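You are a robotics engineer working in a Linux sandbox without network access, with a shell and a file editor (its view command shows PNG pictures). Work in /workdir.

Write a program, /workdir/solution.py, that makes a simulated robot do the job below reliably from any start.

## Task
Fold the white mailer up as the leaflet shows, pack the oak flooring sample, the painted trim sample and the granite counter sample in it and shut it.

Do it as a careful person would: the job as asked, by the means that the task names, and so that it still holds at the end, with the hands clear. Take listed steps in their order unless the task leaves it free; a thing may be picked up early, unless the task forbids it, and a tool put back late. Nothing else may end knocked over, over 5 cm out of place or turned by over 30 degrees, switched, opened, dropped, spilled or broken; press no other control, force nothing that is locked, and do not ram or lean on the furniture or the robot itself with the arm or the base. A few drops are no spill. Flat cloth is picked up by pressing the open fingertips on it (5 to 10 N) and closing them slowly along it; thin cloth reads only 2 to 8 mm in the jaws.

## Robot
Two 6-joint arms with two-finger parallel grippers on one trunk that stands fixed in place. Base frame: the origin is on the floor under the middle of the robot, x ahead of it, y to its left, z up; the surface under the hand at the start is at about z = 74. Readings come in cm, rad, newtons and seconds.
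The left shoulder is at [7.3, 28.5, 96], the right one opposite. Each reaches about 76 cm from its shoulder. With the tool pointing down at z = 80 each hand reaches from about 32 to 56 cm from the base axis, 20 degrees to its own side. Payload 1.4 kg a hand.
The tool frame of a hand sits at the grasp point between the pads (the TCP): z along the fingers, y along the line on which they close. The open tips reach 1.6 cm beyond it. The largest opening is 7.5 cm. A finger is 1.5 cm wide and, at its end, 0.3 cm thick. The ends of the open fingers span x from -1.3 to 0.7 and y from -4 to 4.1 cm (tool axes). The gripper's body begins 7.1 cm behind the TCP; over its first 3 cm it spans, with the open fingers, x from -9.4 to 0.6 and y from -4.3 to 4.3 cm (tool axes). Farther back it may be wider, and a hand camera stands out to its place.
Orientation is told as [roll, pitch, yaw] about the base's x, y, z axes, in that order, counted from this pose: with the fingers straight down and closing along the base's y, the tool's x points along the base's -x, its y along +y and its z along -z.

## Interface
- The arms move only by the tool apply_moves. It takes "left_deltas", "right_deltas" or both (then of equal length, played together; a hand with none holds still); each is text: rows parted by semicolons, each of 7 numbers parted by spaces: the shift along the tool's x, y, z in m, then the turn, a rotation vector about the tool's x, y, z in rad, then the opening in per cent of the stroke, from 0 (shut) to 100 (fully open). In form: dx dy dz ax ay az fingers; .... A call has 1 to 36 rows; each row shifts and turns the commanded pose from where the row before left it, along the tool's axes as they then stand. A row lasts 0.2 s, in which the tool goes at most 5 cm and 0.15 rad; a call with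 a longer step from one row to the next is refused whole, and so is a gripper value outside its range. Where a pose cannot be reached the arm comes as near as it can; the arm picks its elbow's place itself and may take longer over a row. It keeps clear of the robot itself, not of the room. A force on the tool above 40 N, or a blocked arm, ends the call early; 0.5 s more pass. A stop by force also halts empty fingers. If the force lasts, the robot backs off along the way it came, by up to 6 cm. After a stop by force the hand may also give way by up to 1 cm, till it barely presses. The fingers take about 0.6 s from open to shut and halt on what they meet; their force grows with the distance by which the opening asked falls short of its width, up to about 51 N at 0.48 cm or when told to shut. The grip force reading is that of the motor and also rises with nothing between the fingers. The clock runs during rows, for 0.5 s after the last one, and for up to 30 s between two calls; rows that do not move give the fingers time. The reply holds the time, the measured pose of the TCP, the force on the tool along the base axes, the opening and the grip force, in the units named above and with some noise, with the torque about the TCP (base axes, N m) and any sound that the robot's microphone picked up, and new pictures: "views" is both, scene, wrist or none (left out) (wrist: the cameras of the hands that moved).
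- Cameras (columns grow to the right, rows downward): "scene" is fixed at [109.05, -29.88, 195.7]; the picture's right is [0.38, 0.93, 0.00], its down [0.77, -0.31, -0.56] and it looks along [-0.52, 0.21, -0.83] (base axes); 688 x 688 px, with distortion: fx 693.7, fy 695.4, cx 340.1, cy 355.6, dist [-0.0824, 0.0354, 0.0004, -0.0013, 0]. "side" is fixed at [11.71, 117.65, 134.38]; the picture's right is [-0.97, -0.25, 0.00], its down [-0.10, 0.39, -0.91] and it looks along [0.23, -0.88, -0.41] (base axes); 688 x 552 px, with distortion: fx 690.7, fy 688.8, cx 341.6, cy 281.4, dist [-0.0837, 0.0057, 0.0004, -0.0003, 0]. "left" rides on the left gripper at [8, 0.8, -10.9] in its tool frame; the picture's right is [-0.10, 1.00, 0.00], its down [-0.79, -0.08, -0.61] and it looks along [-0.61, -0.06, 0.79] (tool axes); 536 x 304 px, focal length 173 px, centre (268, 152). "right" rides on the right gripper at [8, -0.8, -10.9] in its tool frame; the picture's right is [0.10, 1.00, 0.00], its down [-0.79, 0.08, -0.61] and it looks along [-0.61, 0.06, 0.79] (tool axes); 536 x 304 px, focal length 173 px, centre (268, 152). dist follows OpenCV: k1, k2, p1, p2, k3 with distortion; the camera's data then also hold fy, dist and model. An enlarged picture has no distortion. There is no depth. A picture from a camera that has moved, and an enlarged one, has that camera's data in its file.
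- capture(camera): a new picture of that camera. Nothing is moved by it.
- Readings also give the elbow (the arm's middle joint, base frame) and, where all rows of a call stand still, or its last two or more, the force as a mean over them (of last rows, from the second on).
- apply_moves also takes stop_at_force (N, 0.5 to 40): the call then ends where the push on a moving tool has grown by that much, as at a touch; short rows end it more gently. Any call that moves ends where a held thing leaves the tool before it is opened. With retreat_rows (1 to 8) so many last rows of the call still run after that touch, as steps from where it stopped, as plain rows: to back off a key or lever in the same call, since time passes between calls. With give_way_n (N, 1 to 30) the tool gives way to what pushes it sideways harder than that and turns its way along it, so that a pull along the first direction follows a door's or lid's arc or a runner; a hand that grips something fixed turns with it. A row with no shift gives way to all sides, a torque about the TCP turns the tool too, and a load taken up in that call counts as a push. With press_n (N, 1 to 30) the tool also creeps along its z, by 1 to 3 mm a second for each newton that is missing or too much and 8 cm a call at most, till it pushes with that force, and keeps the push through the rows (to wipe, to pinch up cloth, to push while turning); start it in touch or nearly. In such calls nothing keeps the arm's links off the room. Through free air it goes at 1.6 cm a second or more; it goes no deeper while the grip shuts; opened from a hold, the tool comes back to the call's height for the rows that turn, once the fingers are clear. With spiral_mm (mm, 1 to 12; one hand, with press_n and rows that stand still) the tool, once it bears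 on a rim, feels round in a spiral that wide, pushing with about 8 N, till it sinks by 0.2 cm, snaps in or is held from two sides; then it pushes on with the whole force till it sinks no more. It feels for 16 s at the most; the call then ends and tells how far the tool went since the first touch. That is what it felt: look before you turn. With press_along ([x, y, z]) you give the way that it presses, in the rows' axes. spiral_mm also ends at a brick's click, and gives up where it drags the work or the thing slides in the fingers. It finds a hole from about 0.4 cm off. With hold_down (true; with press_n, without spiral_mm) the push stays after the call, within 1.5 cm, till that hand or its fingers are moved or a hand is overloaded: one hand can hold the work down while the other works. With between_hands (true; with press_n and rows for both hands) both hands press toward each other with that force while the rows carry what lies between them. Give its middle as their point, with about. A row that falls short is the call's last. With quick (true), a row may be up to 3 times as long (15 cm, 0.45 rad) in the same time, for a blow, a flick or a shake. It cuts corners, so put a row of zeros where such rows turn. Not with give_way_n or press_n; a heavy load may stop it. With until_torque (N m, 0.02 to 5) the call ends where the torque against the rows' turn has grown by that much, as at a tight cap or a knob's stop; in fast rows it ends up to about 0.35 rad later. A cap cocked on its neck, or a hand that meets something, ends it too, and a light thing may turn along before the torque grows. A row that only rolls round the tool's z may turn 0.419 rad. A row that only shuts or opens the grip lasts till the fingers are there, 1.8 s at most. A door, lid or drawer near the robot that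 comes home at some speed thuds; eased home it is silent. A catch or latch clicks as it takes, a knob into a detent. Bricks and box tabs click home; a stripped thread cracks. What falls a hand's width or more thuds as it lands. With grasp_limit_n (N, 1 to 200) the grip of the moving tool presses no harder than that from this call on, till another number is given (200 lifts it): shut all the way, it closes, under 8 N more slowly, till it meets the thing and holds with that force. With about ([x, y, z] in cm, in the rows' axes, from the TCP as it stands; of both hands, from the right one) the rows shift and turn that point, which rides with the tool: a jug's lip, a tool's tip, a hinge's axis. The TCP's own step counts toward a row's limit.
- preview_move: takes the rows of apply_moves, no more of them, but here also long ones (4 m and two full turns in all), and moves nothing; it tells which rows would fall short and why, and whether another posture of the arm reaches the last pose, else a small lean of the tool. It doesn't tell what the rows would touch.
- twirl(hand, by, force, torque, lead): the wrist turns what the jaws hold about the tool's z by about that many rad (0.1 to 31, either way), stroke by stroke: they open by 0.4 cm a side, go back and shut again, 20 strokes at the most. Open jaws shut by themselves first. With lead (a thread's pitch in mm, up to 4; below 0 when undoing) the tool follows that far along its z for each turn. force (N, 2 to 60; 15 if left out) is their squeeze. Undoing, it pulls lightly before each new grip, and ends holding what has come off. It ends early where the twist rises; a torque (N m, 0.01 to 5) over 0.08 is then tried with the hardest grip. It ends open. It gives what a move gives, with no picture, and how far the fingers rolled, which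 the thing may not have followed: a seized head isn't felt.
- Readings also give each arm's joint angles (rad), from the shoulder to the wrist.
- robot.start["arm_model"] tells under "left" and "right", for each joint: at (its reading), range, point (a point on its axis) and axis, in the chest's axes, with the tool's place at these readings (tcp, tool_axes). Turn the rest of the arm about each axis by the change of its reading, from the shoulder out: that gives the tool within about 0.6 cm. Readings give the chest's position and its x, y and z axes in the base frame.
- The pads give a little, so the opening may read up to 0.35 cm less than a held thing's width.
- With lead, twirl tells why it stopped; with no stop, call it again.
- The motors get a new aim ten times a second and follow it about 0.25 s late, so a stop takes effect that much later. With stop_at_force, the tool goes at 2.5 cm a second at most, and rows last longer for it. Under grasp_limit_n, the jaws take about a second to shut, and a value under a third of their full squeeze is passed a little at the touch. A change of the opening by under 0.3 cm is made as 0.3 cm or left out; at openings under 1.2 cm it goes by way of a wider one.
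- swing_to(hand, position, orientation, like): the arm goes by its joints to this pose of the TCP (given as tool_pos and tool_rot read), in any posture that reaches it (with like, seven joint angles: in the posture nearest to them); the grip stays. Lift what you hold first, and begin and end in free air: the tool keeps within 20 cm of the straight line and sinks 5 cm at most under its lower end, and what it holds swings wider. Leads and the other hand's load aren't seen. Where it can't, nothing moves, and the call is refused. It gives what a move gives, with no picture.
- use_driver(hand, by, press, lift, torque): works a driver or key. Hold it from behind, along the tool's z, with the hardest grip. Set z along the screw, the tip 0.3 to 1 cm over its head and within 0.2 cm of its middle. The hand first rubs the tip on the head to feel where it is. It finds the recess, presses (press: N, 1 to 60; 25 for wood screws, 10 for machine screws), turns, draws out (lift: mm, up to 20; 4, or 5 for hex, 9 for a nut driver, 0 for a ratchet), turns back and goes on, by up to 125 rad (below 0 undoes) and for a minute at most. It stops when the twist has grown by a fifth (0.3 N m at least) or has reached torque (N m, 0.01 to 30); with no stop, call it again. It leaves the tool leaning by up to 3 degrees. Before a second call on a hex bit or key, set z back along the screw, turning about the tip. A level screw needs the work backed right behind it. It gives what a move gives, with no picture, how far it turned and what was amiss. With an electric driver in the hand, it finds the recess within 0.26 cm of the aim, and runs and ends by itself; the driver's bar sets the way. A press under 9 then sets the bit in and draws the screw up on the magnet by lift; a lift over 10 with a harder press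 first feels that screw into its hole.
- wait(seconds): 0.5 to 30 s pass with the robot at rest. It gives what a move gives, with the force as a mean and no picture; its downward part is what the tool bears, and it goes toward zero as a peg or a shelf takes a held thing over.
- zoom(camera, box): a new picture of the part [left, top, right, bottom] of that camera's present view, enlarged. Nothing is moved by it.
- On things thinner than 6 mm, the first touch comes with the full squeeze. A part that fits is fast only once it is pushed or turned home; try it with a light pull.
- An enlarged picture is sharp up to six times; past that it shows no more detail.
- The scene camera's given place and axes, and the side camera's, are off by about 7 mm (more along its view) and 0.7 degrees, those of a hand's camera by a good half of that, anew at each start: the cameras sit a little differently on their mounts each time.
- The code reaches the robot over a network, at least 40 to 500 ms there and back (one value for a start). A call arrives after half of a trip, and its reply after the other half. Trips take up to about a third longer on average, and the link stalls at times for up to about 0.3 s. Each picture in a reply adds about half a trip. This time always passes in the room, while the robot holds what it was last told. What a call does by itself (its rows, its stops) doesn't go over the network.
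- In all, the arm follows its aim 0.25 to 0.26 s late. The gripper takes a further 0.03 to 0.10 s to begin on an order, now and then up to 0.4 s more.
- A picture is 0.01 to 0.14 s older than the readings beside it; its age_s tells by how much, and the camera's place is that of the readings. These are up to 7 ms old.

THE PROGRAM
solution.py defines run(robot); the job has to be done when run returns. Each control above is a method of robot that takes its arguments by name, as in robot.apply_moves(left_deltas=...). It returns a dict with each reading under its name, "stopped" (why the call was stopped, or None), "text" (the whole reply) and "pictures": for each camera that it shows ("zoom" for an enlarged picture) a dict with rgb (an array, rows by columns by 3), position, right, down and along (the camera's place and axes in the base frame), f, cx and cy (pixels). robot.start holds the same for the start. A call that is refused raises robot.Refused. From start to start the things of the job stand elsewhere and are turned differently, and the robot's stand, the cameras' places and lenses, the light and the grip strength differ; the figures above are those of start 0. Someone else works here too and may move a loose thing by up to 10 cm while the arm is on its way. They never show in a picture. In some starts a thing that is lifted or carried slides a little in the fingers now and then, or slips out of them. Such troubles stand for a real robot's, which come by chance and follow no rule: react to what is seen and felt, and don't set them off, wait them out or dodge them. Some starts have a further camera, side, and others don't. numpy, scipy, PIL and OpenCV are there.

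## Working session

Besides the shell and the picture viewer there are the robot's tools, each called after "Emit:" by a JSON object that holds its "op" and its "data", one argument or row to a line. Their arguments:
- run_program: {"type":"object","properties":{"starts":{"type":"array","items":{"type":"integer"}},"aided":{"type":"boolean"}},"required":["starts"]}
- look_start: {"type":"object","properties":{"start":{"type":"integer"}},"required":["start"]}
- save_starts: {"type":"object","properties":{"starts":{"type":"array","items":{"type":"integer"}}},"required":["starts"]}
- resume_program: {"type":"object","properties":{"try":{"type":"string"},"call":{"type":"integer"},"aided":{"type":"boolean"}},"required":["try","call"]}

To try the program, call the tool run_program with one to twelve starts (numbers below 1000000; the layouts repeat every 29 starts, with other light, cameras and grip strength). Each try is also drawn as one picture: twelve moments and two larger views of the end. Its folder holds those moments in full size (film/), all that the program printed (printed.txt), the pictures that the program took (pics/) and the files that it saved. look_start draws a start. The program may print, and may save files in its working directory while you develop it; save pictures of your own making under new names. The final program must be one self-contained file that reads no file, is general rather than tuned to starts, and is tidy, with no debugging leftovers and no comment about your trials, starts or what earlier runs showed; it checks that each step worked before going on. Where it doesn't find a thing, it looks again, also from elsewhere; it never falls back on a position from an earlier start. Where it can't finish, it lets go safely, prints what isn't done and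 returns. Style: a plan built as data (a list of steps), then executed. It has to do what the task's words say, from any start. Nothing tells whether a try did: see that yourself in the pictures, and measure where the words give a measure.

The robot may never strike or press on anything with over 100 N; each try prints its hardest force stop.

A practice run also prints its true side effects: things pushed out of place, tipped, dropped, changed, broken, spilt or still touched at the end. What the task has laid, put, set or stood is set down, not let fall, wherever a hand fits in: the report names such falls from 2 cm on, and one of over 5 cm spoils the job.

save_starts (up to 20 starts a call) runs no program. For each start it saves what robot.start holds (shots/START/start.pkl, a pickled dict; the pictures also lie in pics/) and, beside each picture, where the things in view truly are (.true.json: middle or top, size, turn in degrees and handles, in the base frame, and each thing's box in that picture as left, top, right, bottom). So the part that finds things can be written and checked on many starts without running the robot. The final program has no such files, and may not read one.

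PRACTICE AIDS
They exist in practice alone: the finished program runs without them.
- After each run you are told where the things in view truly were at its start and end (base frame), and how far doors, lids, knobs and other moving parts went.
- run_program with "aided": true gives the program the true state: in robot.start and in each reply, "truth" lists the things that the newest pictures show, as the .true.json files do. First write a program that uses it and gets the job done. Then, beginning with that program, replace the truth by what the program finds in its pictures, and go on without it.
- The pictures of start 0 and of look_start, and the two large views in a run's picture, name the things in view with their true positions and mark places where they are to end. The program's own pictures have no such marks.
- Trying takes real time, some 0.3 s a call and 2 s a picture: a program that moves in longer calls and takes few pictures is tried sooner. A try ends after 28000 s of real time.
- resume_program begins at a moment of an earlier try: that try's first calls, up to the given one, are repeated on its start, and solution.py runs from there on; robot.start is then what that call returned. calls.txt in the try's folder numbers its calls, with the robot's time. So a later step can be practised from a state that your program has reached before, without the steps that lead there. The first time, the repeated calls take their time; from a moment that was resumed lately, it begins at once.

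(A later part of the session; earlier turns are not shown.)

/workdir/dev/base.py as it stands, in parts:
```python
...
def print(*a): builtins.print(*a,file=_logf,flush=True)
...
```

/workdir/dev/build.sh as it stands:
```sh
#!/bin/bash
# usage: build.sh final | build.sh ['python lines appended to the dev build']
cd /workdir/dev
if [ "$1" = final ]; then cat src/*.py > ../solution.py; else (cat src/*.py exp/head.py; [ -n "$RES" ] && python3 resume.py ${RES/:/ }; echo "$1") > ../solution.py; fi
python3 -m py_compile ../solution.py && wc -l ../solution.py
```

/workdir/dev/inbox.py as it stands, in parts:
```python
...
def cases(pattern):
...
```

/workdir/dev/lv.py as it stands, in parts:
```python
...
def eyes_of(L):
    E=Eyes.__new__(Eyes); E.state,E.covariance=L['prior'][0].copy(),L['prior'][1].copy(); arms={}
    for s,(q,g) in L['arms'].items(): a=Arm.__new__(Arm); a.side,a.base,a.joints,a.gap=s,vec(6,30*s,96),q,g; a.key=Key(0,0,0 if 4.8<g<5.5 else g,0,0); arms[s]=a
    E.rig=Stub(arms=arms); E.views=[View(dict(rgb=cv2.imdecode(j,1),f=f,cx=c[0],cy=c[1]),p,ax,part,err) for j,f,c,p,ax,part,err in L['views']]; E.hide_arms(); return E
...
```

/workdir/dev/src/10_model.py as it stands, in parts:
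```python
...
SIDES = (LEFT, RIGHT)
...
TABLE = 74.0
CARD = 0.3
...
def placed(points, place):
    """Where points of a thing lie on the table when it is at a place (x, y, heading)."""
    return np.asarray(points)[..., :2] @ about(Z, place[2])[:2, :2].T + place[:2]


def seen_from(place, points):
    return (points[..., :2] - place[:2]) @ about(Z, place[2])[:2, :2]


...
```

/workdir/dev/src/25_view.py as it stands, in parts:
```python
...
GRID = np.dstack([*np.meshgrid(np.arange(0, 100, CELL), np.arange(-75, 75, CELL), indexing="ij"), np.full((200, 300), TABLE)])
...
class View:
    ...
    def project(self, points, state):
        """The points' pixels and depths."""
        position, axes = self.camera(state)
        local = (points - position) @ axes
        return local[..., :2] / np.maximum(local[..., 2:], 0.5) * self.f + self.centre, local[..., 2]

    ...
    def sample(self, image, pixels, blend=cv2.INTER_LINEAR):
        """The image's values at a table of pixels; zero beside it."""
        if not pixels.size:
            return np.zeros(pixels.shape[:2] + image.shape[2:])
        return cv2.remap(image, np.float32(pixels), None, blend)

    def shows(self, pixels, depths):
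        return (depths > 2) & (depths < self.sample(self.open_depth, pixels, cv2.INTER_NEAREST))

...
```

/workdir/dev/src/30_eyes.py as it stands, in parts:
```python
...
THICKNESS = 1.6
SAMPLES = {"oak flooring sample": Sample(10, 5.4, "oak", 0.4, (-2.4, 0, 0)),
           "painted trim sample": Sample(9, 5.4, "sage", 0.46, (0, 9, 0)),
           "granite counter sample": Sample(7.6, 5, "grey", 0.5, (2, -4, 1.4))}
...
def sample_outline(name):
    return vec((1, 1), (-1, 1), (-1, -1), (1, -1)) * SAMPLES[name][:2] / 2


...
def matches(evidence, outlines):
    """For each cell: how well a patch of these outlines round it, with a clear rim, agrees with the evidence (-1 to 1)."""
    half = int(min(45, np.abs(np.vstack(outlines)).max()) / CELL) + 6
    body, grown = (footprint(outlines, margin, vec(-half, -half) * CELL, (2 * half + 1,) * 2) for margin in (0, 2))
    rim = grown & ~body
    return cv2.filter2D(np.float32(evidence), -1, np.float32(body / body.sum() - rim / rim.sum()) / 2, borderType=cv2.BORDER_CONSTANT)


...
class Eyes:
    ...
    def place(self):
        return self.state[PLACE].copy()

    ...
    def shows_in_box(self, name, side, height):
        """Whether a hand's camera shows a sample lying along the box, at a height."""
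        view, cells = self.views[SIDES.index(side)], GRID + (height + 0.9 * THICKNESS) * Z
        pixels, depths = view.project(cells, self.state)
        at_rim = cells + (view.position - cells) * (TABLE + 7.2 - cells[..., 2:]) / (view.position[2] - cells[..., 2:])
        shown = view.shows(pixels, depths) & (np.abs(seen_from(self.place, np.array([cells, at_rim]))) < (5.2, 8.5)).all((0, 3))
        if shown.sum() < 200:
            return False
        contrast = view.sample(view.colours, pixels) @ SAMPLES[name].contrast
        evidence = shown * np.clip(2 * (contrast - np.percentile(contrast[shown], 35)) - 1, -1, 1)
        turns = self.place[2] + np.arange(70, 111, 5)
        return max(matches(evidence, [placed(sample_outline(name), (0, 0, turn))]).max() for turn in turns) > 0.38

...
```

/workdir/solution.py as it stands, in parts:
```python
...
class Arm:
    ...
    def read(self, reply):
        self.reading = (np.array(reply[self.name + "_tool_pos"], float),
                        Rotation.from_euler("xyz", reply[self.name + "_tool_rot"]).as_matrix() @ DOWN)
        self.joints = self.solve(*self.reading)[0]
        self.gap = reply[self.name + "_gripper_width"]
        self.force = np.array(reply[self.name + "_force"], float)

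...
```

View /workdir/pics/m.png

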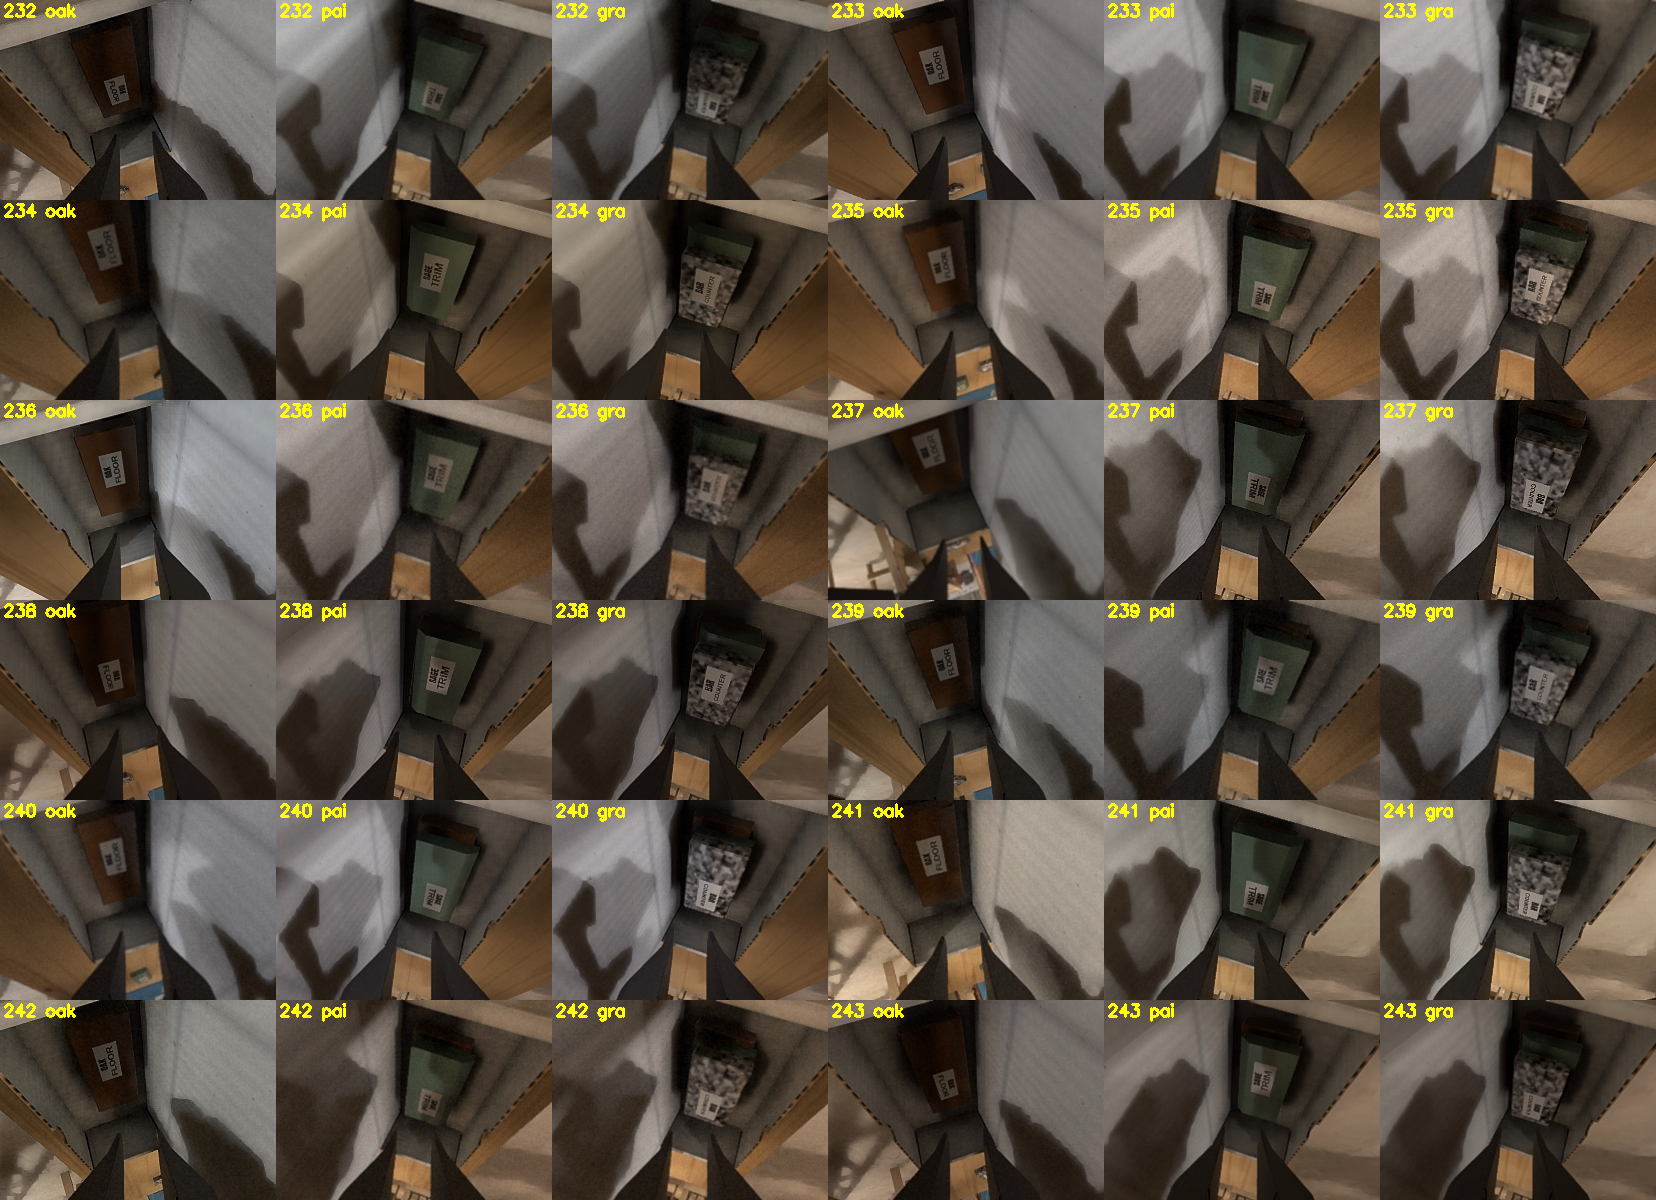

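```bash
cd /workdir/dev; cat lv.py | head -40; cat full.py; sed -n '/^class View/,/^def /p' src/25_view.py | head -90
```

```text
"""lv.py RUN L# [L#...] : draws recorded looks"""
from vlib import *
def load(run): return pickle.load(open('/workdir/runs/%s/rec.pkl'%run,'rb'))
class Stub:
    def __init__(s,**k): s.__dict__.update(k)
def eyes_of(L):
    E=Eyes.__new__(Eyes); E.state,E.covariance=L['prior'][0].copy(),L['prior'][1].copy(); arms={}
    for s,(q,g) in L['arms'].items(): a=Arm.__new__(Arm); a.side,a.base,a.joints,a.gap=s,vec(6,30*s,96),q,g; a.key=Key(0,0,0 if 4.8<g<5.5 else g,0,0); arms[s]=a
    E.rig=Stub(arms=arms); E.views=[View(dict(rgb=cv2.imdecode(j,1),f=f,cx=c[0],cy=c[1]),p,ax,part,err) for j,f,c,p,ax,part,err in L['views']]; E.hide_arms(); return E
def truth_at(rec,n):
    A={}; P=None
    for _,_,r in rec[:n+1]:
        for t in r.get('truth') or []:
            m=t['name']
            if m=='white mailer': P=vec(*t['centre'][:2],wrapped(t['yaw']+90))
            elif 'now' in t and m.startswith('white mailer'): A[m[13:].replace('lid wing','wing').replace('tuck flap','tuck')]=t['now']
    return P,vec(*[A.get(c,0) for c in CREASES])
if __name__=='__main__':
    ims=[]; run=None
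    for a in sys.argv[1:]:
        if '_' in a: run=a; rec,looks=load(run); continue
        L=looks[int(a)]; ims+=draw(eyes_of(L).views,L['state'],run[4:]+' L'+a)
    sheet(ims)
import glob
exec(''.join(open(p).read() for p in sorted(glob.glob('/workdir/dev/src/*.py'))))
np.set_printoptions(suppress=True, precision=1, linewidth=250)
def bare(place):
    H=Job.__new__(Job); H.arms={}; H.attempt=0; H.holds={}
    for side in SIDES:
        a=Arm.__new__(Arm); a.side,a.base=side,vec(6,30*side,96); H.arms[side]=a
    H.eyes=type('E',(),dict(place=place)); return H
def cloud(place,A):
    R,T=panel_frames(place,[A[c] for c in CREASES])
    return np.vstack([np.vstack(np.linspace(P.outline,np.roll(P.outline,1,0),12))@R[i].T+T[i] for i,P in enumerate(PANELS.values())])
class View:
    """An undistorted picture and its camera, whose place is corrected by one part of the state."""

    def __init__(self, picture, position, axes, part, errors):
        self.rgb, self.f, self.centre = picture["rgb"], picture["f"], vec(picture["cx"], picture["cy"])
        self.position, self.axes, self.part, self.errors = position, axes, part, errors
        red, green, blue = cv2.split(np.log(cv2.GaussianBlur(np.float32(self.rgb), (0, 0), 0.7) + 12))
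        self.features = np.dstack([blue - red, blue])
        self.colours = np.dstack([blue - red, green - 0.6 * red - 0.4 * blue, green])
        self.open_depth = np.pad(np.full(np.subtract(self.rgb.shape[:2], 2), 400, np.float32), 1)

    def camera(self, state):
        spin, shift = np.split(state[self.part] @ self.errors, 2)
        return self.position + cross(spin, self.position) + shift, rotation(spin) @ self.axes

    def project(self, points, state):
        """The points' pixels and depths."""
        position, axes = self.camera(state)
        local = (points - position) @ axes
        return local[..., :2] / np.maximum(local[..., 2:], 0.5) * self.f + self.centre, local[..., 2]

    def hide(self, solids, state, margin):
        """Leaves out what lies behind the solids."""
        for solid in solids:
            pixels, depths = self.project(solid, state)
            if depths.max() > 1:
                hull, covered = cv2.convexHull(np.int32(pixels)), np.zeros(self.open_depth.shape, np.uint8)
                cv2.fillConvexPoly(covered, hull, 1)
                cv2.polylines(covered, [hull], True, 1, int(min(40, 5 + 2 * margin * self.f / np.abs(depths).mean())))
                np.minimum(self.open_depth, depths.min() - 1.5, out=self.open_depth, where=covered > 0)

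    def sample(self, image, pixels, blend=cv2.INTER_LINEAR):
        """The image's values at a table of pixels; zero beside it."""
        if not pixels.size:
            return np.zeros(pixels.shape[:2] + image.shape[2:])
        return cv2.remap(image, np.float32(pixels), None, blend)

    def shows(self, pixels, depths):
        return (depths > 2) & (depths < self.sample(self.open_depth, pixels, cv2.INTER_NEAREST))

    def table(self, state, height):
        """The table's cells at a height: their blueness, greenness and brightness beside the wood's, and their weights."""
        pixels, depths = self.project(GRID + height * Z, state)
        colours, shown = self.sample(self.colours, pixels), self.shows(pixels, depths)
        for level in BEAM_LEVELS:
            crossings = GRID + (self.position - GRID) * (level - TABLE) / (max(level, self.position[2]) - TABLE)
            shown &= (np.abs(crossings[..., :2]) > BEAM_CORNER).any(2)
        near = colours[shown & (np.abs(seen_from(state[PLACE], GRID) - (11, 0)) < (23, 55)).all(2)]
        if len(near) < 500:
            return colours, np.zeros(shown.shape)
        near = near[near[:, 2] > np.median(near[:, 2]) - 0.5]
        warmest = np.sort(near[:, 0])[min(len(near) // 4, 500)]
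        wood = np.median(near[near[:, 0] < warmest + 0.17], 0)
        distances = np.linalg.norm(GRID - self.position, axis=2)
        return colours - wood, shown * np.minimum(8, self.f / distances * (self.position[2] - TABLE) / distances)

    def sight(self, state, chosen):
        """Works out where the chosen marks should show, on the card's face toward the camera."""
        turns, shifts = panel_frames(state[PLACE], state[ANGLES])
        position, axes = self.camera(state)
        bends = np.r_[0, state[ANGLES]][MARK_PANEL] * MARK_CREASE
        marks = np.flatnonzero(chosen & (~MARK_CREASE | (np.abs(bends) > 25)))
        panels, eyes = MARK_PANEL[marks], np.einsum("nji,nj->ni", turns, position - shifts)
        face = np.sign(eyes[panels, 2:] - CARD / 2) * CARD / 2
        flat = MARK_POINT[marks] + face * (Z - MARK_OUT[marks] * np.clip(bends[marks, None] / 90, -1, 1))
        points, outs = apply(turns[panels], flat) + shifts[panels], apply(turns[panels], MARK_OUT[marks])
        pixels, depths = self.project(points, state)

        local = np.einsum("nji,nmj->nmi", turns, points - shifts[:, None])
        drop = eyes[:, None, 2] - local[..., 2]
        share = (eyes[:, None, 2] - CARD / 2) / np.where(drop == 0, 1e-9, drop)
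        pierced = label_at(eyes[:, None] + share[..., None] * (local - eyes[:, None])) == np.arange(len(PARTS))[:, None]
        covered = (pierced & (share > 0) & ((1 - share) * depths > 0.4)).any(0)

        across = np.cross(points - position, np.cross(turns[panels, :, 2], outs))
        across *= np.sign(np.sum(across * outs, 1, keepdims=True))
        length = np.linalg.norm(across @ axes[:, :2], axis=1, keepdims=True) + 1e-9
        steps = np.maximum(1, 0.09 * self.f / np.maximum(depths, 1))
        pull = across / length * (self.f / np.maximum(depths, 1) / steps)[:, None]
        wrench = np.hstack([np.cross(points, pull), pull])
        motions = screws(apply(turns, HINGES) + shifts, apply(turns, HINGE_AXES))
        slopes = np.zeros((len(marks), STATE_SIZE))
        slopes[:, :ANGLES.stop] = np.hstack([pull[:, :2], wrench @ motions.T]) * MOVED_BY[panels]
        slopes[:, self.part] = -wrench @ self.errors.T
        shown = ~covered & (length[:, 0] > 0.25 * depths) & self.shows(pixels[None], depths)[0]
        return Sight(*(part[shown] for part in (marks, pixels, depths, across @ axes[:, :2] / length, steps, slopes)))

    def edges(self, sight, span):
        """How much each step along the marks' normals, out to the span, looks like the card's rim (0 to 1)."""
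        normals = (sight.normals * sight.steps[:, None])[:, None]
```

```bash
cd /workdir/dev; cat > inscore.py <<'E'
from inbox import *
def score(E,name,side,height):
    view, cells = E.views[SIDES.index(side)], GRID + (height + 0.9 * THICKNESS) * Z
    pixels, depths = view.project(cells, E.state)
    at_rim = cells + (view.position - cells) * (TABLE + 7.2 - cells[..., 2:]) / (view.position[2] - cells[..., 2:])
    shown = view.shows(pixels, depths) & (np.abs(seen_from(E.place, np.array([cells, at_rim]))) < (5.2, 8.5)).all((0, 3))
    contrast = view.sample(view.colours, pixels) @ SAMPLES[name].contrast
    evidence = shown * np.clip(2 * (contrast - np.percentile(contrast[shown], 35)) - 1, -1, 1)
    turns = E.place[2] + np.arange(70, 111, 5)
    return max(matches(evidence, [placed(sample_outline(name), (0, 0, turn))]).max() for turn in turns)
names=list(SAMPLES); pos={n:[] for n in names}; neg={n:[] for n in names}
for pat in sys.argv[1:]:
  for run,L,side,name,true in cases(pat):
    E=eyes_of(L); E.state=L['state']; k=names.index(name)
    pos[name].append(score(E,name,side,CARD+THICKNESS*k))
    if k<2: neg[names[k+1]].append(score(E,names[k+1],side,CARD+THICKNESS*(k+1)))
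np.set_printoptions(precision=2)
for n in names: print(n,'there',np.sort(pos[n]),'\n    absent',np.sort(neg[n]))
E
python3 inscore.py '072_*' '074_*'
```

```text
oak flooring sample there [0.48 0.49 0.51 0.52 0.52 0.53 0.54 0.56 0.57 0.57 0.58 0.58 0.58 0.59 0.59 0.6  0.6  0.61 0.63 0.64] 
    absent []
painted trim sample there [0.54 0.56 0.56 0.58 0.58 0.59 0.61 0.62 0.63 0.63 0.63 0.65 0.65 0.66 0.66 0.67 0.68 0.69 0.7  0.71] 
    absent [0.11 0.11 0.11 0.12 0.12 0.12 0.13 0.13 0.13 0.13 0.13 0.13 0.13 0.14 0.14 0.14 0.14 0.14 0.14 0.15]
granite counter sample there [0.34 0.44 0.45 0.47 0.48 0.49 0.49 0.5  0.51 0.52 0.52 0.53 0.53 0.53 0.54 0.54 0.55 0.59 0.6  0.6 ] 
    absent [0.19 0.19 0.19 0.21 0.21 0.21 0.22 0.22 0.22 0.23 0.23 0.23 0.24 0.24 0.24 0.25 0.25 0.27 0.28 0.29]
```

```bash
cd /workdir/dev; sed -i 's/for turn in turns) > 0.38/for turn in turns) > 0.33/' src/30_eyes.py; ./build.sh final; cp ../solution.py /workdir/bak/final_075.py; cp -r src /workdir/bak/src_075; python3 - <<'E'
import ast,re
s=open('/workdir/solution.py').read(); t=ast.parse(s)
names=set()
for n in ast.walk(t):
    if isinstance(n,(ast.FunctionDef,ast.ClassDef)): names.add(n.name)
for n in t.body:
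    if isinstance(n,ast.Assign):
        for x in ast.walk(n):
            if isinstance(x,ast.Name) and isinstance(x.ctx,ast.Store): names.add(x.id)
print([n for n in names if len(re.findall(r'\b%s\b'%n,s))<2]); print(max(map(len,s.split('\n'))))
E
./build.sh "TRIES=8"
```

```text
1990 ../solution.py
['run']
143
2073 ../solution.py
```

Emit:
{"op": "run_program", "data": {
  "starts": [244,245,246,247,248,249,250,251,252,253,254,255],
  "aided": true
}}

```text
start 244: the program ran to its end; ended at 552 s after 401 calls; force stops 0; side effects: none; picture: runs/075_start244/film.png
truly, at the start (base frame, cm): white mailer middle [43.0, -4.9, 74.1], turned -72.0 degrees; oak flooring sample middle [50.7, 34.4, 74.8], turned -176.0 degrees; white mailer inside top [43.4, -4.8, 74.3], turned -72.0 degrees; painted trim sample middle [67.7, -20.8, 74.8], turned 141.0 degrees; granite counter sample middle [55.3, -44.1, 74.8], turned -49.0 degrees; white mailer left front ear middle [31.2, 3.3, 74.1], turned to -0.0 degrees (shut 90.0, open 0.0); white mailer left wall top middle [37.9, 11.1, 74.1], turned to 0.0 degrees (shut 90.0, open 0.0); white mailer left outer wall middle [39.1, 7.4, 74.1], turned to -0.0 degrees (shut 90.0, open 0.0); white mailer left inner wall middle [36.8, 14.7, 74.1], turned to 0.0 degrees (shut 90.0, open 0.0); white mailer front wall middle [34.5, -7.6, 74.1], turned to 0.0 degrees (shut 90.0, open 0.0); white mailer right front ear middle [38.1, -18.4, 74.1], turned to -0.0 degrees (shut 90.0, open 0.0); white mailer left back ear middle [48.0, 8.6, 74.1], turned to 0.0 degrees (shut 90.0, open 0.0); white mailer right outer wall middle [47.0, -17.2, 74.1], turned to -0.0 degrees (shut 90.0, open 0.0); white mailer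 right wall top middle [48.1, -20.9, 74.1], turned to 0.0 degrees (shut 90.0, open 0.0); white mailer right inner wall middle [49.3, -24.5, 74.1], turned to 0.0 degrees (shut 90.0, open 0.0); white mailer back wall middle [51.6, -2.2, 74.1], turned to -0.0 degrees (shut 90.0, open 0.0)
truly, at the end (base frame, cm): white mailer middle [38.3, -0.1, 74.1], turned -91.0 degrees; oak flooring sample middle [39.3, 0.0, 75.1], turned 89.0 degrees; white mailer inside top [38.7, -0.1, 74.3], turned -91.0 degrees; painted trim sample middle [38.7, -0.5, 76.7], turned -91.0 degrees; granite counter sample middle [38.7, 0.3, 78.3], turned 90.0 degrees; white mailer left wall top middle [38.5, 9.0, 81.3], turned to 89.0 degrees (shut 90.0, open 0.0); white mailer right wall top middle [38.1, -9.1, 81.3], turned to 83.4 degrees (shut 90.0, open 0.0); white mailer left front ear middle [35.4, 9.0, 77.6], turned to 89.5 degrees (shut 90.0, open 0.0); white mailer right front ear middle [35.1, -9.0, 77.6], turned to 89.5 degrees (shut 90.0, open 0.0); white mailer left outer wall middle [38.5, 9.3, 77.7], turned to 89.6 degrees (shut 90.0, open 0.0); white mailer right outer wall middle [38.1, -9.4, 77.7], turned to 89.6 degrees (shut 90.0, open 0.0); white mailer left inner wall middle [38.5, 8.6, 77.8], turned to 90.5 degrees (shut 90.0, open 0.0); white mailer right inner wall middle [38.1, -8.7, 77.8], turned to 96.0 degrees (shut 90.0, open 0.0); white mailer left lid wing middle [38.7, 7.9, 78.4], turned to 94.1 degrees (shut 90.0, open 0.0); white mailer right lid wing middle [38.3, -8.1, 78.4], turned to 92.6 degrees (shut 90.0, open 0.0); white mailer left back ear middle [41.4, 8.9, 77.5], turned to 89.5 degrees (shut 90.0, open 0.0)
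truly, parts that move: white mailer left front ear turns from 90 (shut) to 0 (open) degrees: -0 at the start, -70.5 to 90 on the way, 89.5 at the end; white mailer left wall top turns from 90 (shut) to 0 (open) degrees: 0 at the start, 0 to 98.9 on the way, 89 at the end; white mailer left outer wall turns from 90 (shut) to 0 (open) degrees: -0 at the start, -0 to 90.3 on the way, 89.6 at the end; white mailer left inner wall turns from 90 (shut) to 0 (open) degrees: 0 at the start, 0 to 110.9 on the way, 90.5 at the end; white mailer front wall turns from 90 (shut) to 0 (open) degrees: 0 at the start, 0 to 159 on the way, 89.3 at the end; white mailer right front ear turns from 90 (shut) to 0 (open) degrees: -0 at the start, -70.5 to 90 on the way, 89.5 at the end; white mailer left back ear turns from 90 (shut) to 0 (open) degrees: 0 at the start, 0 to 90.4 on the way, 89.5 at the end; white mailer right outer wall turns from 90 (shut) to 0 (open) degrees: -0 at the start, -2.1 to 90.4 on the way, 89.6 at the end
The mailer is folded, packed and shut.

start 245: the program ran to its end; ended at 652 s after 401 calls; force stops 0; side effects: none; picture: runs/075_start245/film.png
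truly, at the start (base frame, cm): white mailer middle [39.1, -1.0, 74.1], turned -127.0 degrees; oak flooring sample middle [34.0, 29.0, 74.8], turned 166.0 degrees; white mailer inside top [39.4, -1.3, 74.3], turned -127.0 degrees; painted trim sample middle [47.8, -38.5, 74.8], turned 176.0 degrees; granite counter sample middle [30.4, -37.1, 74.8], turned 25.0 degrees; white mailer front wall middle [32.0, 4.4, 74.1], turned to 0.0 degrees (shut 90.0, open 0.0); white mailer right front ear middle [25.2, -4.7, 74.1], turned to -0.0 degrees (shut 90.0, open 0.0); white mailer left front ear middle [39.0, 13.4, 74.1], turned to -0.0 degrees (shut 90.0, open 0.0); white mailer right outer wall middle [31.2, -11.3, 74.1], turned to -0.0 degrees (shut 90.0, open 0.0); white mailer right wall top middle [28.9, -14.3, 74.1], turned to 0.0 degrees (shut 90.0, open 0.0); white mailer left outer wall middle [46.9, 9.2, 74.1], turned to -0.0 degrees (shut 90.0, open 0.0); white mailer right inner wall middle [26.6, -17.4, 74.1], turned to 0.0 degrees (shut 90.0, open 0.0); white mailer back wall middle [46.2, -6.5, 74.1], turned to -0.0 degrees (shut 90.0, open 0.0); white mailer right back ear middle [39.2, -15.4, 74.1], turned to 0.0 degrees (shut 90.0, open 0.0); white mailer left wall top middle [49.3, 12.3, 74.1], turned to 0.0 degrees (shut 90.0, open 0.0); white mailer right lid wing middle [46.6, -20.4, 74.1], turned to 0.0 degrees (shut 90.0, open 0.0)
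truly, at the end (base frame, cm): white mailer middle [37.2, 0.3, 74.1], turned -93.0 degrees; oak flooring sample middle [38.2, 1.0, 75.1], turned 87.0 degrees; white mailer inside top [37.6, 0.3, 74.3], turned -93.0 degrees; painted trim sample middle [37.5, -0.5, 76.7], turned -94.0 degrees; granite counter sample middle [37.5, -0.3, 78.3], turned 87.0 degrees; white mailer left wall top middle [37.7, 9.3, 81.3], turned to 89.4 degrees (shut 90.0, open 0.0); white mailer left front ear middle [34.6, 9.5, 77.6], turned to 89.5 degrees (shut 90.0, open 0.0); white mailer right wall top middle [36.8, -8.7, 81.3], turned to 88.8 degrees (shut 90.0, open 0.0); white mailer left outer wall middle [37.7, 9.7, 77.7], turned to 89.6 degrees (shut 90.0, open 0.0); white mailer right front ear middle [33.8, -8.5, 77.6], turned to 89.5 degrees (shut 90.0, open 0.0); white mailer right outer wall middle [36.8, -9.0, 77.7], turned to 89.6 degrees (shut 90.0, open 0.0); white mailer left inner wall middle [37.7, 9.0, 77.8], turned to 90.0 degrees (shut 90.0, open 0.0); white mailer left lid wing middle [37.8, 8.3, 78.4], turned to 93.6 degrees (shut 90.0, open 0.0); white mailer right inner wall middle [36.8, -8.3, 77.8], turned to 90.6 degrees (shut 90.0, open 0.0); white mailer right lid wing middle [37.0, -7.8, 78.4], turned to 92.6 degrees (shut 90.0, open 0.0); white mailer left back ear middle [40.6, 9.2, 77.5], turned to 89.5 degrees (shut 90.0, open 0.0)
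truly, parts that move: white mailer front wall turns from 90 (shut) to 0 (open) degrees: 0 at the start, 0 to 159.3 on the way, 89.3 at the end; white mailer right front ear turns from 90 (shut) to 0 (open) degrees: -0 at the start, -71.5 to 90 on the way, 89.5 at the end; white mailer left front ear turns from 90 (shut) to 0 (open) degrees: -0 at the start, -71.5 to 90.1 on the way, 89.5 at the end; white mailer right outer wall turns from 90 (shut) to 0 (open) degrees: -0 at the start, -2.5 to 90.4 on the way, 89.6 at the end; white mailer right wall top turns from 90 (shut) to 0 (open) degrees: 0 at the start, 0 to 90 on the way, 88.8 at the end; white mailer left outer wall turns from 90 (shut) to 0 (open) degrees: -0 at the start, -0 to 90.4 on the way, 89.6 at the end; white mailer right inner wall turns from 90 (shut) to 0 (open) degrees: 0 at the start, 0 to 128.2 on the way, 90.6 at the end; white mailer back wall turns from 90 (shut) to 0 (open) degrees: -0 at the start, -0.1 to 91.1 on the way, 91 at the end
The mailer is folded, packed and shut.

start 246: the program ran to its end; ended at 625 s after 438 calls; force stops 0; side effects: none; picture: runs/075_start246/film.png
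truly, at the start (base frame, cm): white mailer middle [41.3, 10.7, 74.1], turned -101.0 degrees; oak flooring sample middle [39.4, 47.0, 74.8], turned 150.0 degrees; white mailer inside top [41.7, 10.6, 74.3], turned -101.0 degrees; painted trim sample middle [64.0, -12.5, 74.8], turned -4.0 degrees; granite counter sample middle [44.6, -21.1, 74.8], turned 40.0 degrees; white mailer left front ear middle [34.8, 23.5, 74.1], turned to -0.0 degrees (shut 90.0, open 0.0); white mailer front wall middle [32.5, 12.4, 74.1], turned to -0.0 degrees (shut 90.0, open 0.0); white mailer left outer wall middle [43.7, 23.3, 74.1], turned to -0.0 degrees (shut 90.0, open 0.0); white mailer left wall top middle [44.4, 27.2, 74.1], turned to 0.0 degrees (shut 90.0, open 0.0); white mailer left inner wall middle [45.2, 30.9, 74.1], turned to 0.0 degrees (shut 90.0, open 0.0); white mailer left back ear middle [52.1, 20.2, 74.1], turned to 0.0 degrees (shut 90.0, open 0.0); white mailer right front ear middle [30.5, 1.2, 74.1], turned to -0.0 degrees (shut 90.0, open 0.0); white mailer back wall middle [50.1, 9.0, 74.1], turned to -0.0 degrees (shut 90.0, open 0.0); white mailer right outer wall middle [38.8, -2.0, 74.1], turned to -0.0 degrees (shut 90.0, open 0.0); white mailer left lid wing middle [60.7, 18.0, 74.1], turned to 0.0 degrees (shut 90.0, open 0.0); white mailer right wall top middle [38.1, -5.8, 74.1], turned to 0.0 degrees (shut 90.0, open 0.0)
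truly, at the end (base frame, cm): white mailer middle [35.8, 1.0, 74.1], turned -86.0 degrees; oak flooring sample middle [37.0, 1.7, 75.1], turned 94.0 degrees; white mailer inside top [36.2, 1.0, 74.3], turned -86.0 degrees; painted trim sample middle [36.5, 1.7, 76.7], turned 92.0 degrees; granite counter sample middle [36.5, 1.7, 78.3], turned 94.0 degrees; white mailer left wall top middle [35.1, 10.0, 81.3], turned to 89.3 degrees (shut 90.0, open 0.0); white mailer right wall top middle [36.5, -8.0, 81.3], turned to 89.3 degrees (shut 90.0, open 0.0); white mailer right front ear middle [33.4, -8.2, 77.6], turned to 89.5 degrees (shut 90.0, open 0.0); white mailer left front ear middle [32.0, 9.7, 77.6], turned to 89.5 degrees (shut 90.0, open 0.0); white mailer left outer wall middle [35.0, 10.3, 77.7], turned to 89.6 degrees (shut 90.0, open 0.0); white mailer right outer wall middle [36.5, -8.3, 77.7], turned to 89.6 degrees (shut 90.0, open 0.0); white mailer left inner wall middle [35.1, 9.6, 77.8], turned to 90.1 degrees (shut 90.0, open 0.0); white mailer left lid wing middle [35.3, 9.2, 78.4], turned to 89.2 degrees (shut 90.0, open 0.0); white mailer right inner wall middle [36.4, -7.6, 77.8], turned to 90.1 degrees (shut 90.0, open 0.0); white mailer left back ear middle [38.0, 10.2, 77.5], turned to 89.5 degrees (shut 90.0, open 0.0); white mailer right lid wing middle [36.6, -7.1, 78.4], turned to 91.9 degrees (shut 90.0, open 0.0)
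truly, parts that move: white mailer left front ear turns from 90 (shut) to 0 (open) degrees: -0 at the start, -72.3 to 90 on the way, 89.5 at the end; white mailer front wall turns from 90 (shut) to 0 (open) degrees: -0 at the start, -0 to 159.5 on the way, 89.3 at the end; white mailer left outer wall turns from 90 (shut) to 0 (open) degrees: -0 at the start, -0 to 90.3 on the way, 89.6 at the end; white mailer left wall top turns from 90 (shut) to 0 (open) degrees: 0 at the start, 0 to 99.1 on the way, 89.3 at the end; white mailer left inner wall turns from 90 (shut) to 0 (open) degrees: 0 at the start, 0 to 106.1 on the way, 90.1 at the end; white mailer left back ear turns from 90 (shut) to 0 (open) degrees: 0 at the start, 0 to 91.2 on the way, 89.5 at the end; white mailer right front ear turns from 90 (shut) to 0 (open) degrees: -0 at the start, -72.3 to 90.1 on the way, 89.5 at the end; white mailer back wall turns from 90 (shut) to 0 (open) degrees: -0 at the start, -0.1 to 91.1 on the way, 91 at the end
The mailer is folded, packed and shut.

start 247: the program ran to its end; ended at 648 s after 470 calls; force stops 0; side effects: none; picture: runs/075_start247/film.png
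truly, at the start (base frame, cm): white mailer middle [27.5, -10.3, 74.2], turned -116.0 degrees; oak flooring sample middle [33.6, 34.5, 74.8], turned 88.0 degrees; white mailer inside top [27.9, -10.5, 74.3], turned -116.0 degrees; painted trim sample middle [46.0, -38.3, 74.8], turned -61.0 degrees; granite counter sample middle [26.5, -33.5, 74.8], turned 166.0 degrees; white mailer left outer wall middle [33.2, 1.3, 74.1], turned to -0.0 degrees (shut 90.0, open 0.0); white mailer left front ear middle [24.6, 3.8, 74.2], turned to -0.0 degrees (shut 90.0, open 0.0); white mailer left wall top middle [34.9, 4.8, 74.1], turned to 0.0 degrees (shut 90.0, open 0.0); white mailer right back ear middle [30.4, -24.4, 74.1], turned to 0.0 degrees (shut 90.0, open 0.0); white mailer left inner wall middle [36.6, 8.2, 74.1], turned to 0.0 degrees (shut 90.0, open 0.0); white mailer front wall middle [19.5, -6.4, 74.2], turned to 0.0 degrees (shut 90.0, open 0.0); white mailer left back ear middle [40.4, -3.9, 74.1], turned to 0.0 degrees (shut 90.0, open 0.0); white mailer right outer wall middle [21.8, -21.9, 74.2], turned to -0.0 degrees (shut 90.0, open 0.0); white mailer right lid wing middle [38.6, -27.8, 74.2], turned to 0.0 degrees (shut 90.0, open 0.0); white mailer right wall top middle [20.1, -25.4, 74.1], turned to 0.0 degrees (shut 90.0, open 0.0); white mailer right inner wall middle [18.5, -28.8, 74.1], turned to 0.0 degrees (shut 90.0, open 0.0)
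truly, at the end (base frame, cm): white mailer middle [39.0, -2.9, 74.1], turned -93.0 degrees; oak flooring sample middle [40.0, -2.7, 75.1], turned -94.0 degrees; white mailer inside top [39.4, -2.9, 74.3], turned -93.0 degrees; painted trim sample middle [39.6, -2.5, 76.7], turned 87.0 degrees; granite counter sample middle [41.7, -2.9, 78.3], turned -93.0 degrees; white mailer left wall top middle [39.5, 6.1, 81.3], turned to 90.3 degrees (shut 90.0, open 0.0); white mailer right wall top middle [38.5, -11.9, 81.3], turned to 90.0 degrees (shut 90.0, open 0.0); white mailer left front ear middle [36.4, 6.3, 77.6], turned to 89.5 degrees (shut 90.0, open 0.0); white mailer right front ear middle [35.5, -11.7, 77.6], turned to 89.5 degrees (shut 90.0, open 0.0); white mailer left outer wall middle [39.5, 6.5, 77.7], turned to 89.6 degrees (shut 90.0, open 0.0); white mailer right outer wall middle [38.5, -12.2, 77.7], turned to 89.6 degrees (shut 90.0, open 0.0); white mailer left inner wall middle [39.5, 5.7, 77.8], turned to 89.1 degrees (shut 90.0, open 0.0); white mailer right inner wall middle [38.6, -11.5, 77.8], turned to 89.4 degrees (shut 90.0, open 0.0); white mailer left lid wing middle [39.6, 5.1, 78.4], turned to 94.0 degrees (shut 90.0, open 0.0); white mailer right lid wing middle [38.8, -10.9, 78.4], turned to 93.8 degrees (shut 90.0, open 0.0); white mailer left back ear middle [42.4, 6.0, 77.5], turned to 89.5 degrees (shut 90.0, open 0.0)
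truly, parts that move: white mailer left outer wall turns from 90 (shut) to 0 (open) degrees: -0 at the start, -0 to 90.3 on the way, 89.6 at the end; white mailer left front ear turns from 90 (shut) to 0 (open) degrees: -0 at the start, -31.3 to 90 on the way, 89.5 at the end; white mailer left wall top turns from 90 (shut) to 0 (open) degrees: 0 at the start, -0.1 to 99.2 on the way, 90.3 at the end; white mailer right back ear turns from 90 (shut) to 0 (open) degrees: 0 at the start, 0 to 92.1 on the way, 89.5 at the end; white mailer left inner wall turns from 90 (shut) to 0 (open) degrees: 0 at the start, -0.4 to 110.5 on the way, 89.1 at the end; white mailer front wall turns from 90 (shut) to 0 (open) degrees: 0 at the start, 0 to 148.1 on the way, 89.3 at the end; white mailer left back ear turns from 90 (shut) to 0 (open) degrees: 0 at the start, 0 to 90 on the way, 89.5 at the end; white mailer right outer wall turns from 90 (shut) to 0 (open) degrees: -0 at the start, -4.9 to 90.3 on the way, 89.6 at the end
The mailer is folded, packed and shut.

start 248: the program ran to its end; ended at 637 s after 366 calls; force stops 0; side effects: none; picture: runs/075_start248/film.png
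truly, at the start (base frame, cm): white mailer middle [44.5, 0.7, 74.1], turned -103.0 degrees; oak flooring sample middle [55.9, 37.4, 74.8], turned -149.0 degrees; white mailer inside top [44.9, 0.6, 74.3], turned -103.0 degrees; painted trim sample middle [55.5, -35.0, 74.8], turned 136.0 degrees; granite counter sample middle [68.4, -23.4, 74.8], turned 175.0 degrees; white mailer right wall top middle [40.8, -15.6, 74.1], turned to 0.0 degrees (shut 90.0, open 0.0); white mailer right inner wall middle [39.9, -19.3, 74.1], turned to 0.0 degrees (shut 90.0, open 0.0); white mailer right outer wall middle [41.6, -11.8, 74.1], turned to -0.0 degrees (shut 90.0, open 0.0); white mailer right front ear middle [33.4, -8.4, 74.1], turned to -0.0 degrees (shut 90.0, open 0.0); white mailer right back ear middle [50.6, -12.3, 74.1], turned to 0.0 degrees (shut 90.0, open 0.0); white mailer front wall middle [35.8, 2.7, 74.1], turned to 0.0 degrees (shut 90.0, open 0.0); white mailer left front ear middle [38.5, 13.8, 74.1], turned to -0.0 degrees (shut 90.0, open 0.0); white mailer back wall middle [53.3, -1.3, 74.1], turned to -0.0 degrees (shut 90.0, open 0.0); white mailer right lid wing middle [59.3, -13.8, 74.1], turned to 0.0 degrees (shut 90.0, open 0.0); white mailer left outer wall middle [47.4, 13.3, 74.1], turned to -0.0 degrees (shut 90.0, open 0.0); white mailer left wall top middle [48.3, 17.1, 74.1], turned to 0.0 degrees (shut 90.0, open 0.0)
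truly, at the end (base frame, cm): white mailer middle [38.8, 0.2, 74.1], turned -94.0 degrees; oak flooring sample middle [39.6, 0.3, 75.1], turned 84.0 degrees; white mailer inside top [39.2, 0.2, 74.3], turned -94.0 degrees; painted trim sample middle [39.3, 0.2, 76.7], turned -95.0 degrees; granite counter sample middle [39.8, 0.9, 78.3], turned -96.0 degrees; white mailer right wall top middle [38.2, -8.8, 81.3], turned to 90.2 degrees (shut 90.0, open 0.0); white mailer left wall top middle [39.4, 9.2, 81.2], turned to 90.4 degrees (shut 90.0, open 0.0); white mailer left front ear middle [36.4, 9.4, 77.6], turned to 89.5 degrees (shut 90.0, open 0.0); white mailer right front ear middle [35.1, -8.6, 77.6], turned to 89.5 degrees (shut 90.0, open 0.0); white mailer right outer wall middle [38.1, -9.1, 77.7], turned to 89.6 degrees (shut 90.0, open 0.0); white mailer left outer wall middle [39.5, 9.5, 77.7], turned to 89.6 degrees (shut 90.0, open 0.0); white mailer right inner wall middle [38.2, -8.4, 77.8], turned to 89.2 degrees (shut 90.0, open 0.0); white mailer left inner wall middle [39.4, 8.8, 77.8], turned to 89.0 degrees (shut 90.0, open 0.0); white mailer right lid wing middle [38.4, -7.8, 78.4], turned to 94.7 degrees (shut 90.0, open 0.0); white mailer left lid wing middle [39.6, 8.2, 78.4], turned to 93.8 degrees (shut 90.0, open 0.0); white mailer right back ear middle [41.1, -9.0, 77.5], turned to 89.5 degrees (shut 90.0, open 0.0)
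truly, parts that move: white mailer right wall top turns from 90 (shut) to 0 (open) degrees: 0 at the start, 0 to 99.4 on the way, 90.2 at the end; white mailer right inner wall turns from 90 (shut) to 0 (open) degrees: 0 at the start, 0 to 105.6 on the way, 89.2 at the end; white mailer right outer wall turns from 90 (shut) to 0 (open) degrees: -0 at the start, -0.2 to 90.3 on the way, 89.6 at the end; white mailer right front ear turns from 90 (shut) to 0 (open) degrees: -0 at the start, -72.5 to 90 on the way, 89.5 at the end; white mailer right back ear turns from 90 (shut) to 0 (open) degrees: 0 at the start, 0 to 92.9 on the way, 89.5 at the end; white mailer front wall turns from 90 (shut) to 0 (open) degrees: 0 at the start, 0 to 159.6 on the way, 89.3 at the end; white mailer left front ear turns from 90 (shut) to 0 (open) degrees: -0 at the start, -72.5 to 90 on the way, 89.5 at the end; white mailer back wall turns from 90 (shut) to 0 (open) degrees: -0 at the start, -0 to 91.1 on the way, 91 at the end
The mailer is folded, packed and shut.

start 249: the program ran to its end; ended at 541 s after 372 calls; force stops 0; side effects: none; picture: runs/075_start249/film.png
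truly, at the start (base frame, cm): white mailer middle [42.9, -3.2, 74.1], turned -88.0 degrees; oak flooring sample middle [37.0, 31.7, 74.8], turned -17.0 degrees; white mailer inside top [43.3, -3.2, 74.3], turned -88.0 degrees; painted trim sample middle [42.6, -41.2, 74.8], turned -92.0 degrees; granite counter sample middle [56.5, -27.8, 74.8], turned -4.0 degrees; white mailer left front ear middle [33.6, 7.8, 74.1], turned to -0.0 degrees (shut 90.0, open 0.0); white mailer front wall middle [34.0, -3.6, 74.1], turned to 0.0 degrees (shut 90.0, open 0.0); white mailer left outer wall middle [42.3, 9.7, 74.1], turned to -0.0 degrees (shut 90.0, open 0.0); white mailer right front ear middle [34.6, -15.0, 74.1], turned to -0.0 degrees (shut 90.0, open 0.0); white mailer left wall top middle [42.1, 13.6, 74.1], turned to 0.0 degrees (shut 90.0, open 0.0); white mailer left inner wall middle [42.0, 17.4, 74.1], turned to 0.0 degrees (shut 90.0, open 0.0); white mailer right outer wall middle [43.4, -16.1, 74.1], turned to -0.0 degrees (shut 90.0, open 0.0); white mailer right wall top middle [43.6, -20.0, 74.1], turned to 0.0 degrees (shut 90.0, open 0.0); white mailer right inner wall middle [43.8, -23.8, 74.1], turned to 0.0 degrees (shut 90.0, open 0.0); white mailer left back ear middle [51.2, 8.6, 74.1], turned to 0.0 degrees (shut 90.0, open 0.0); white mailer back wall middle [51.8, -2.8, 74.1], turned to -0.0 degrees (shut 90.0, open 0.0)
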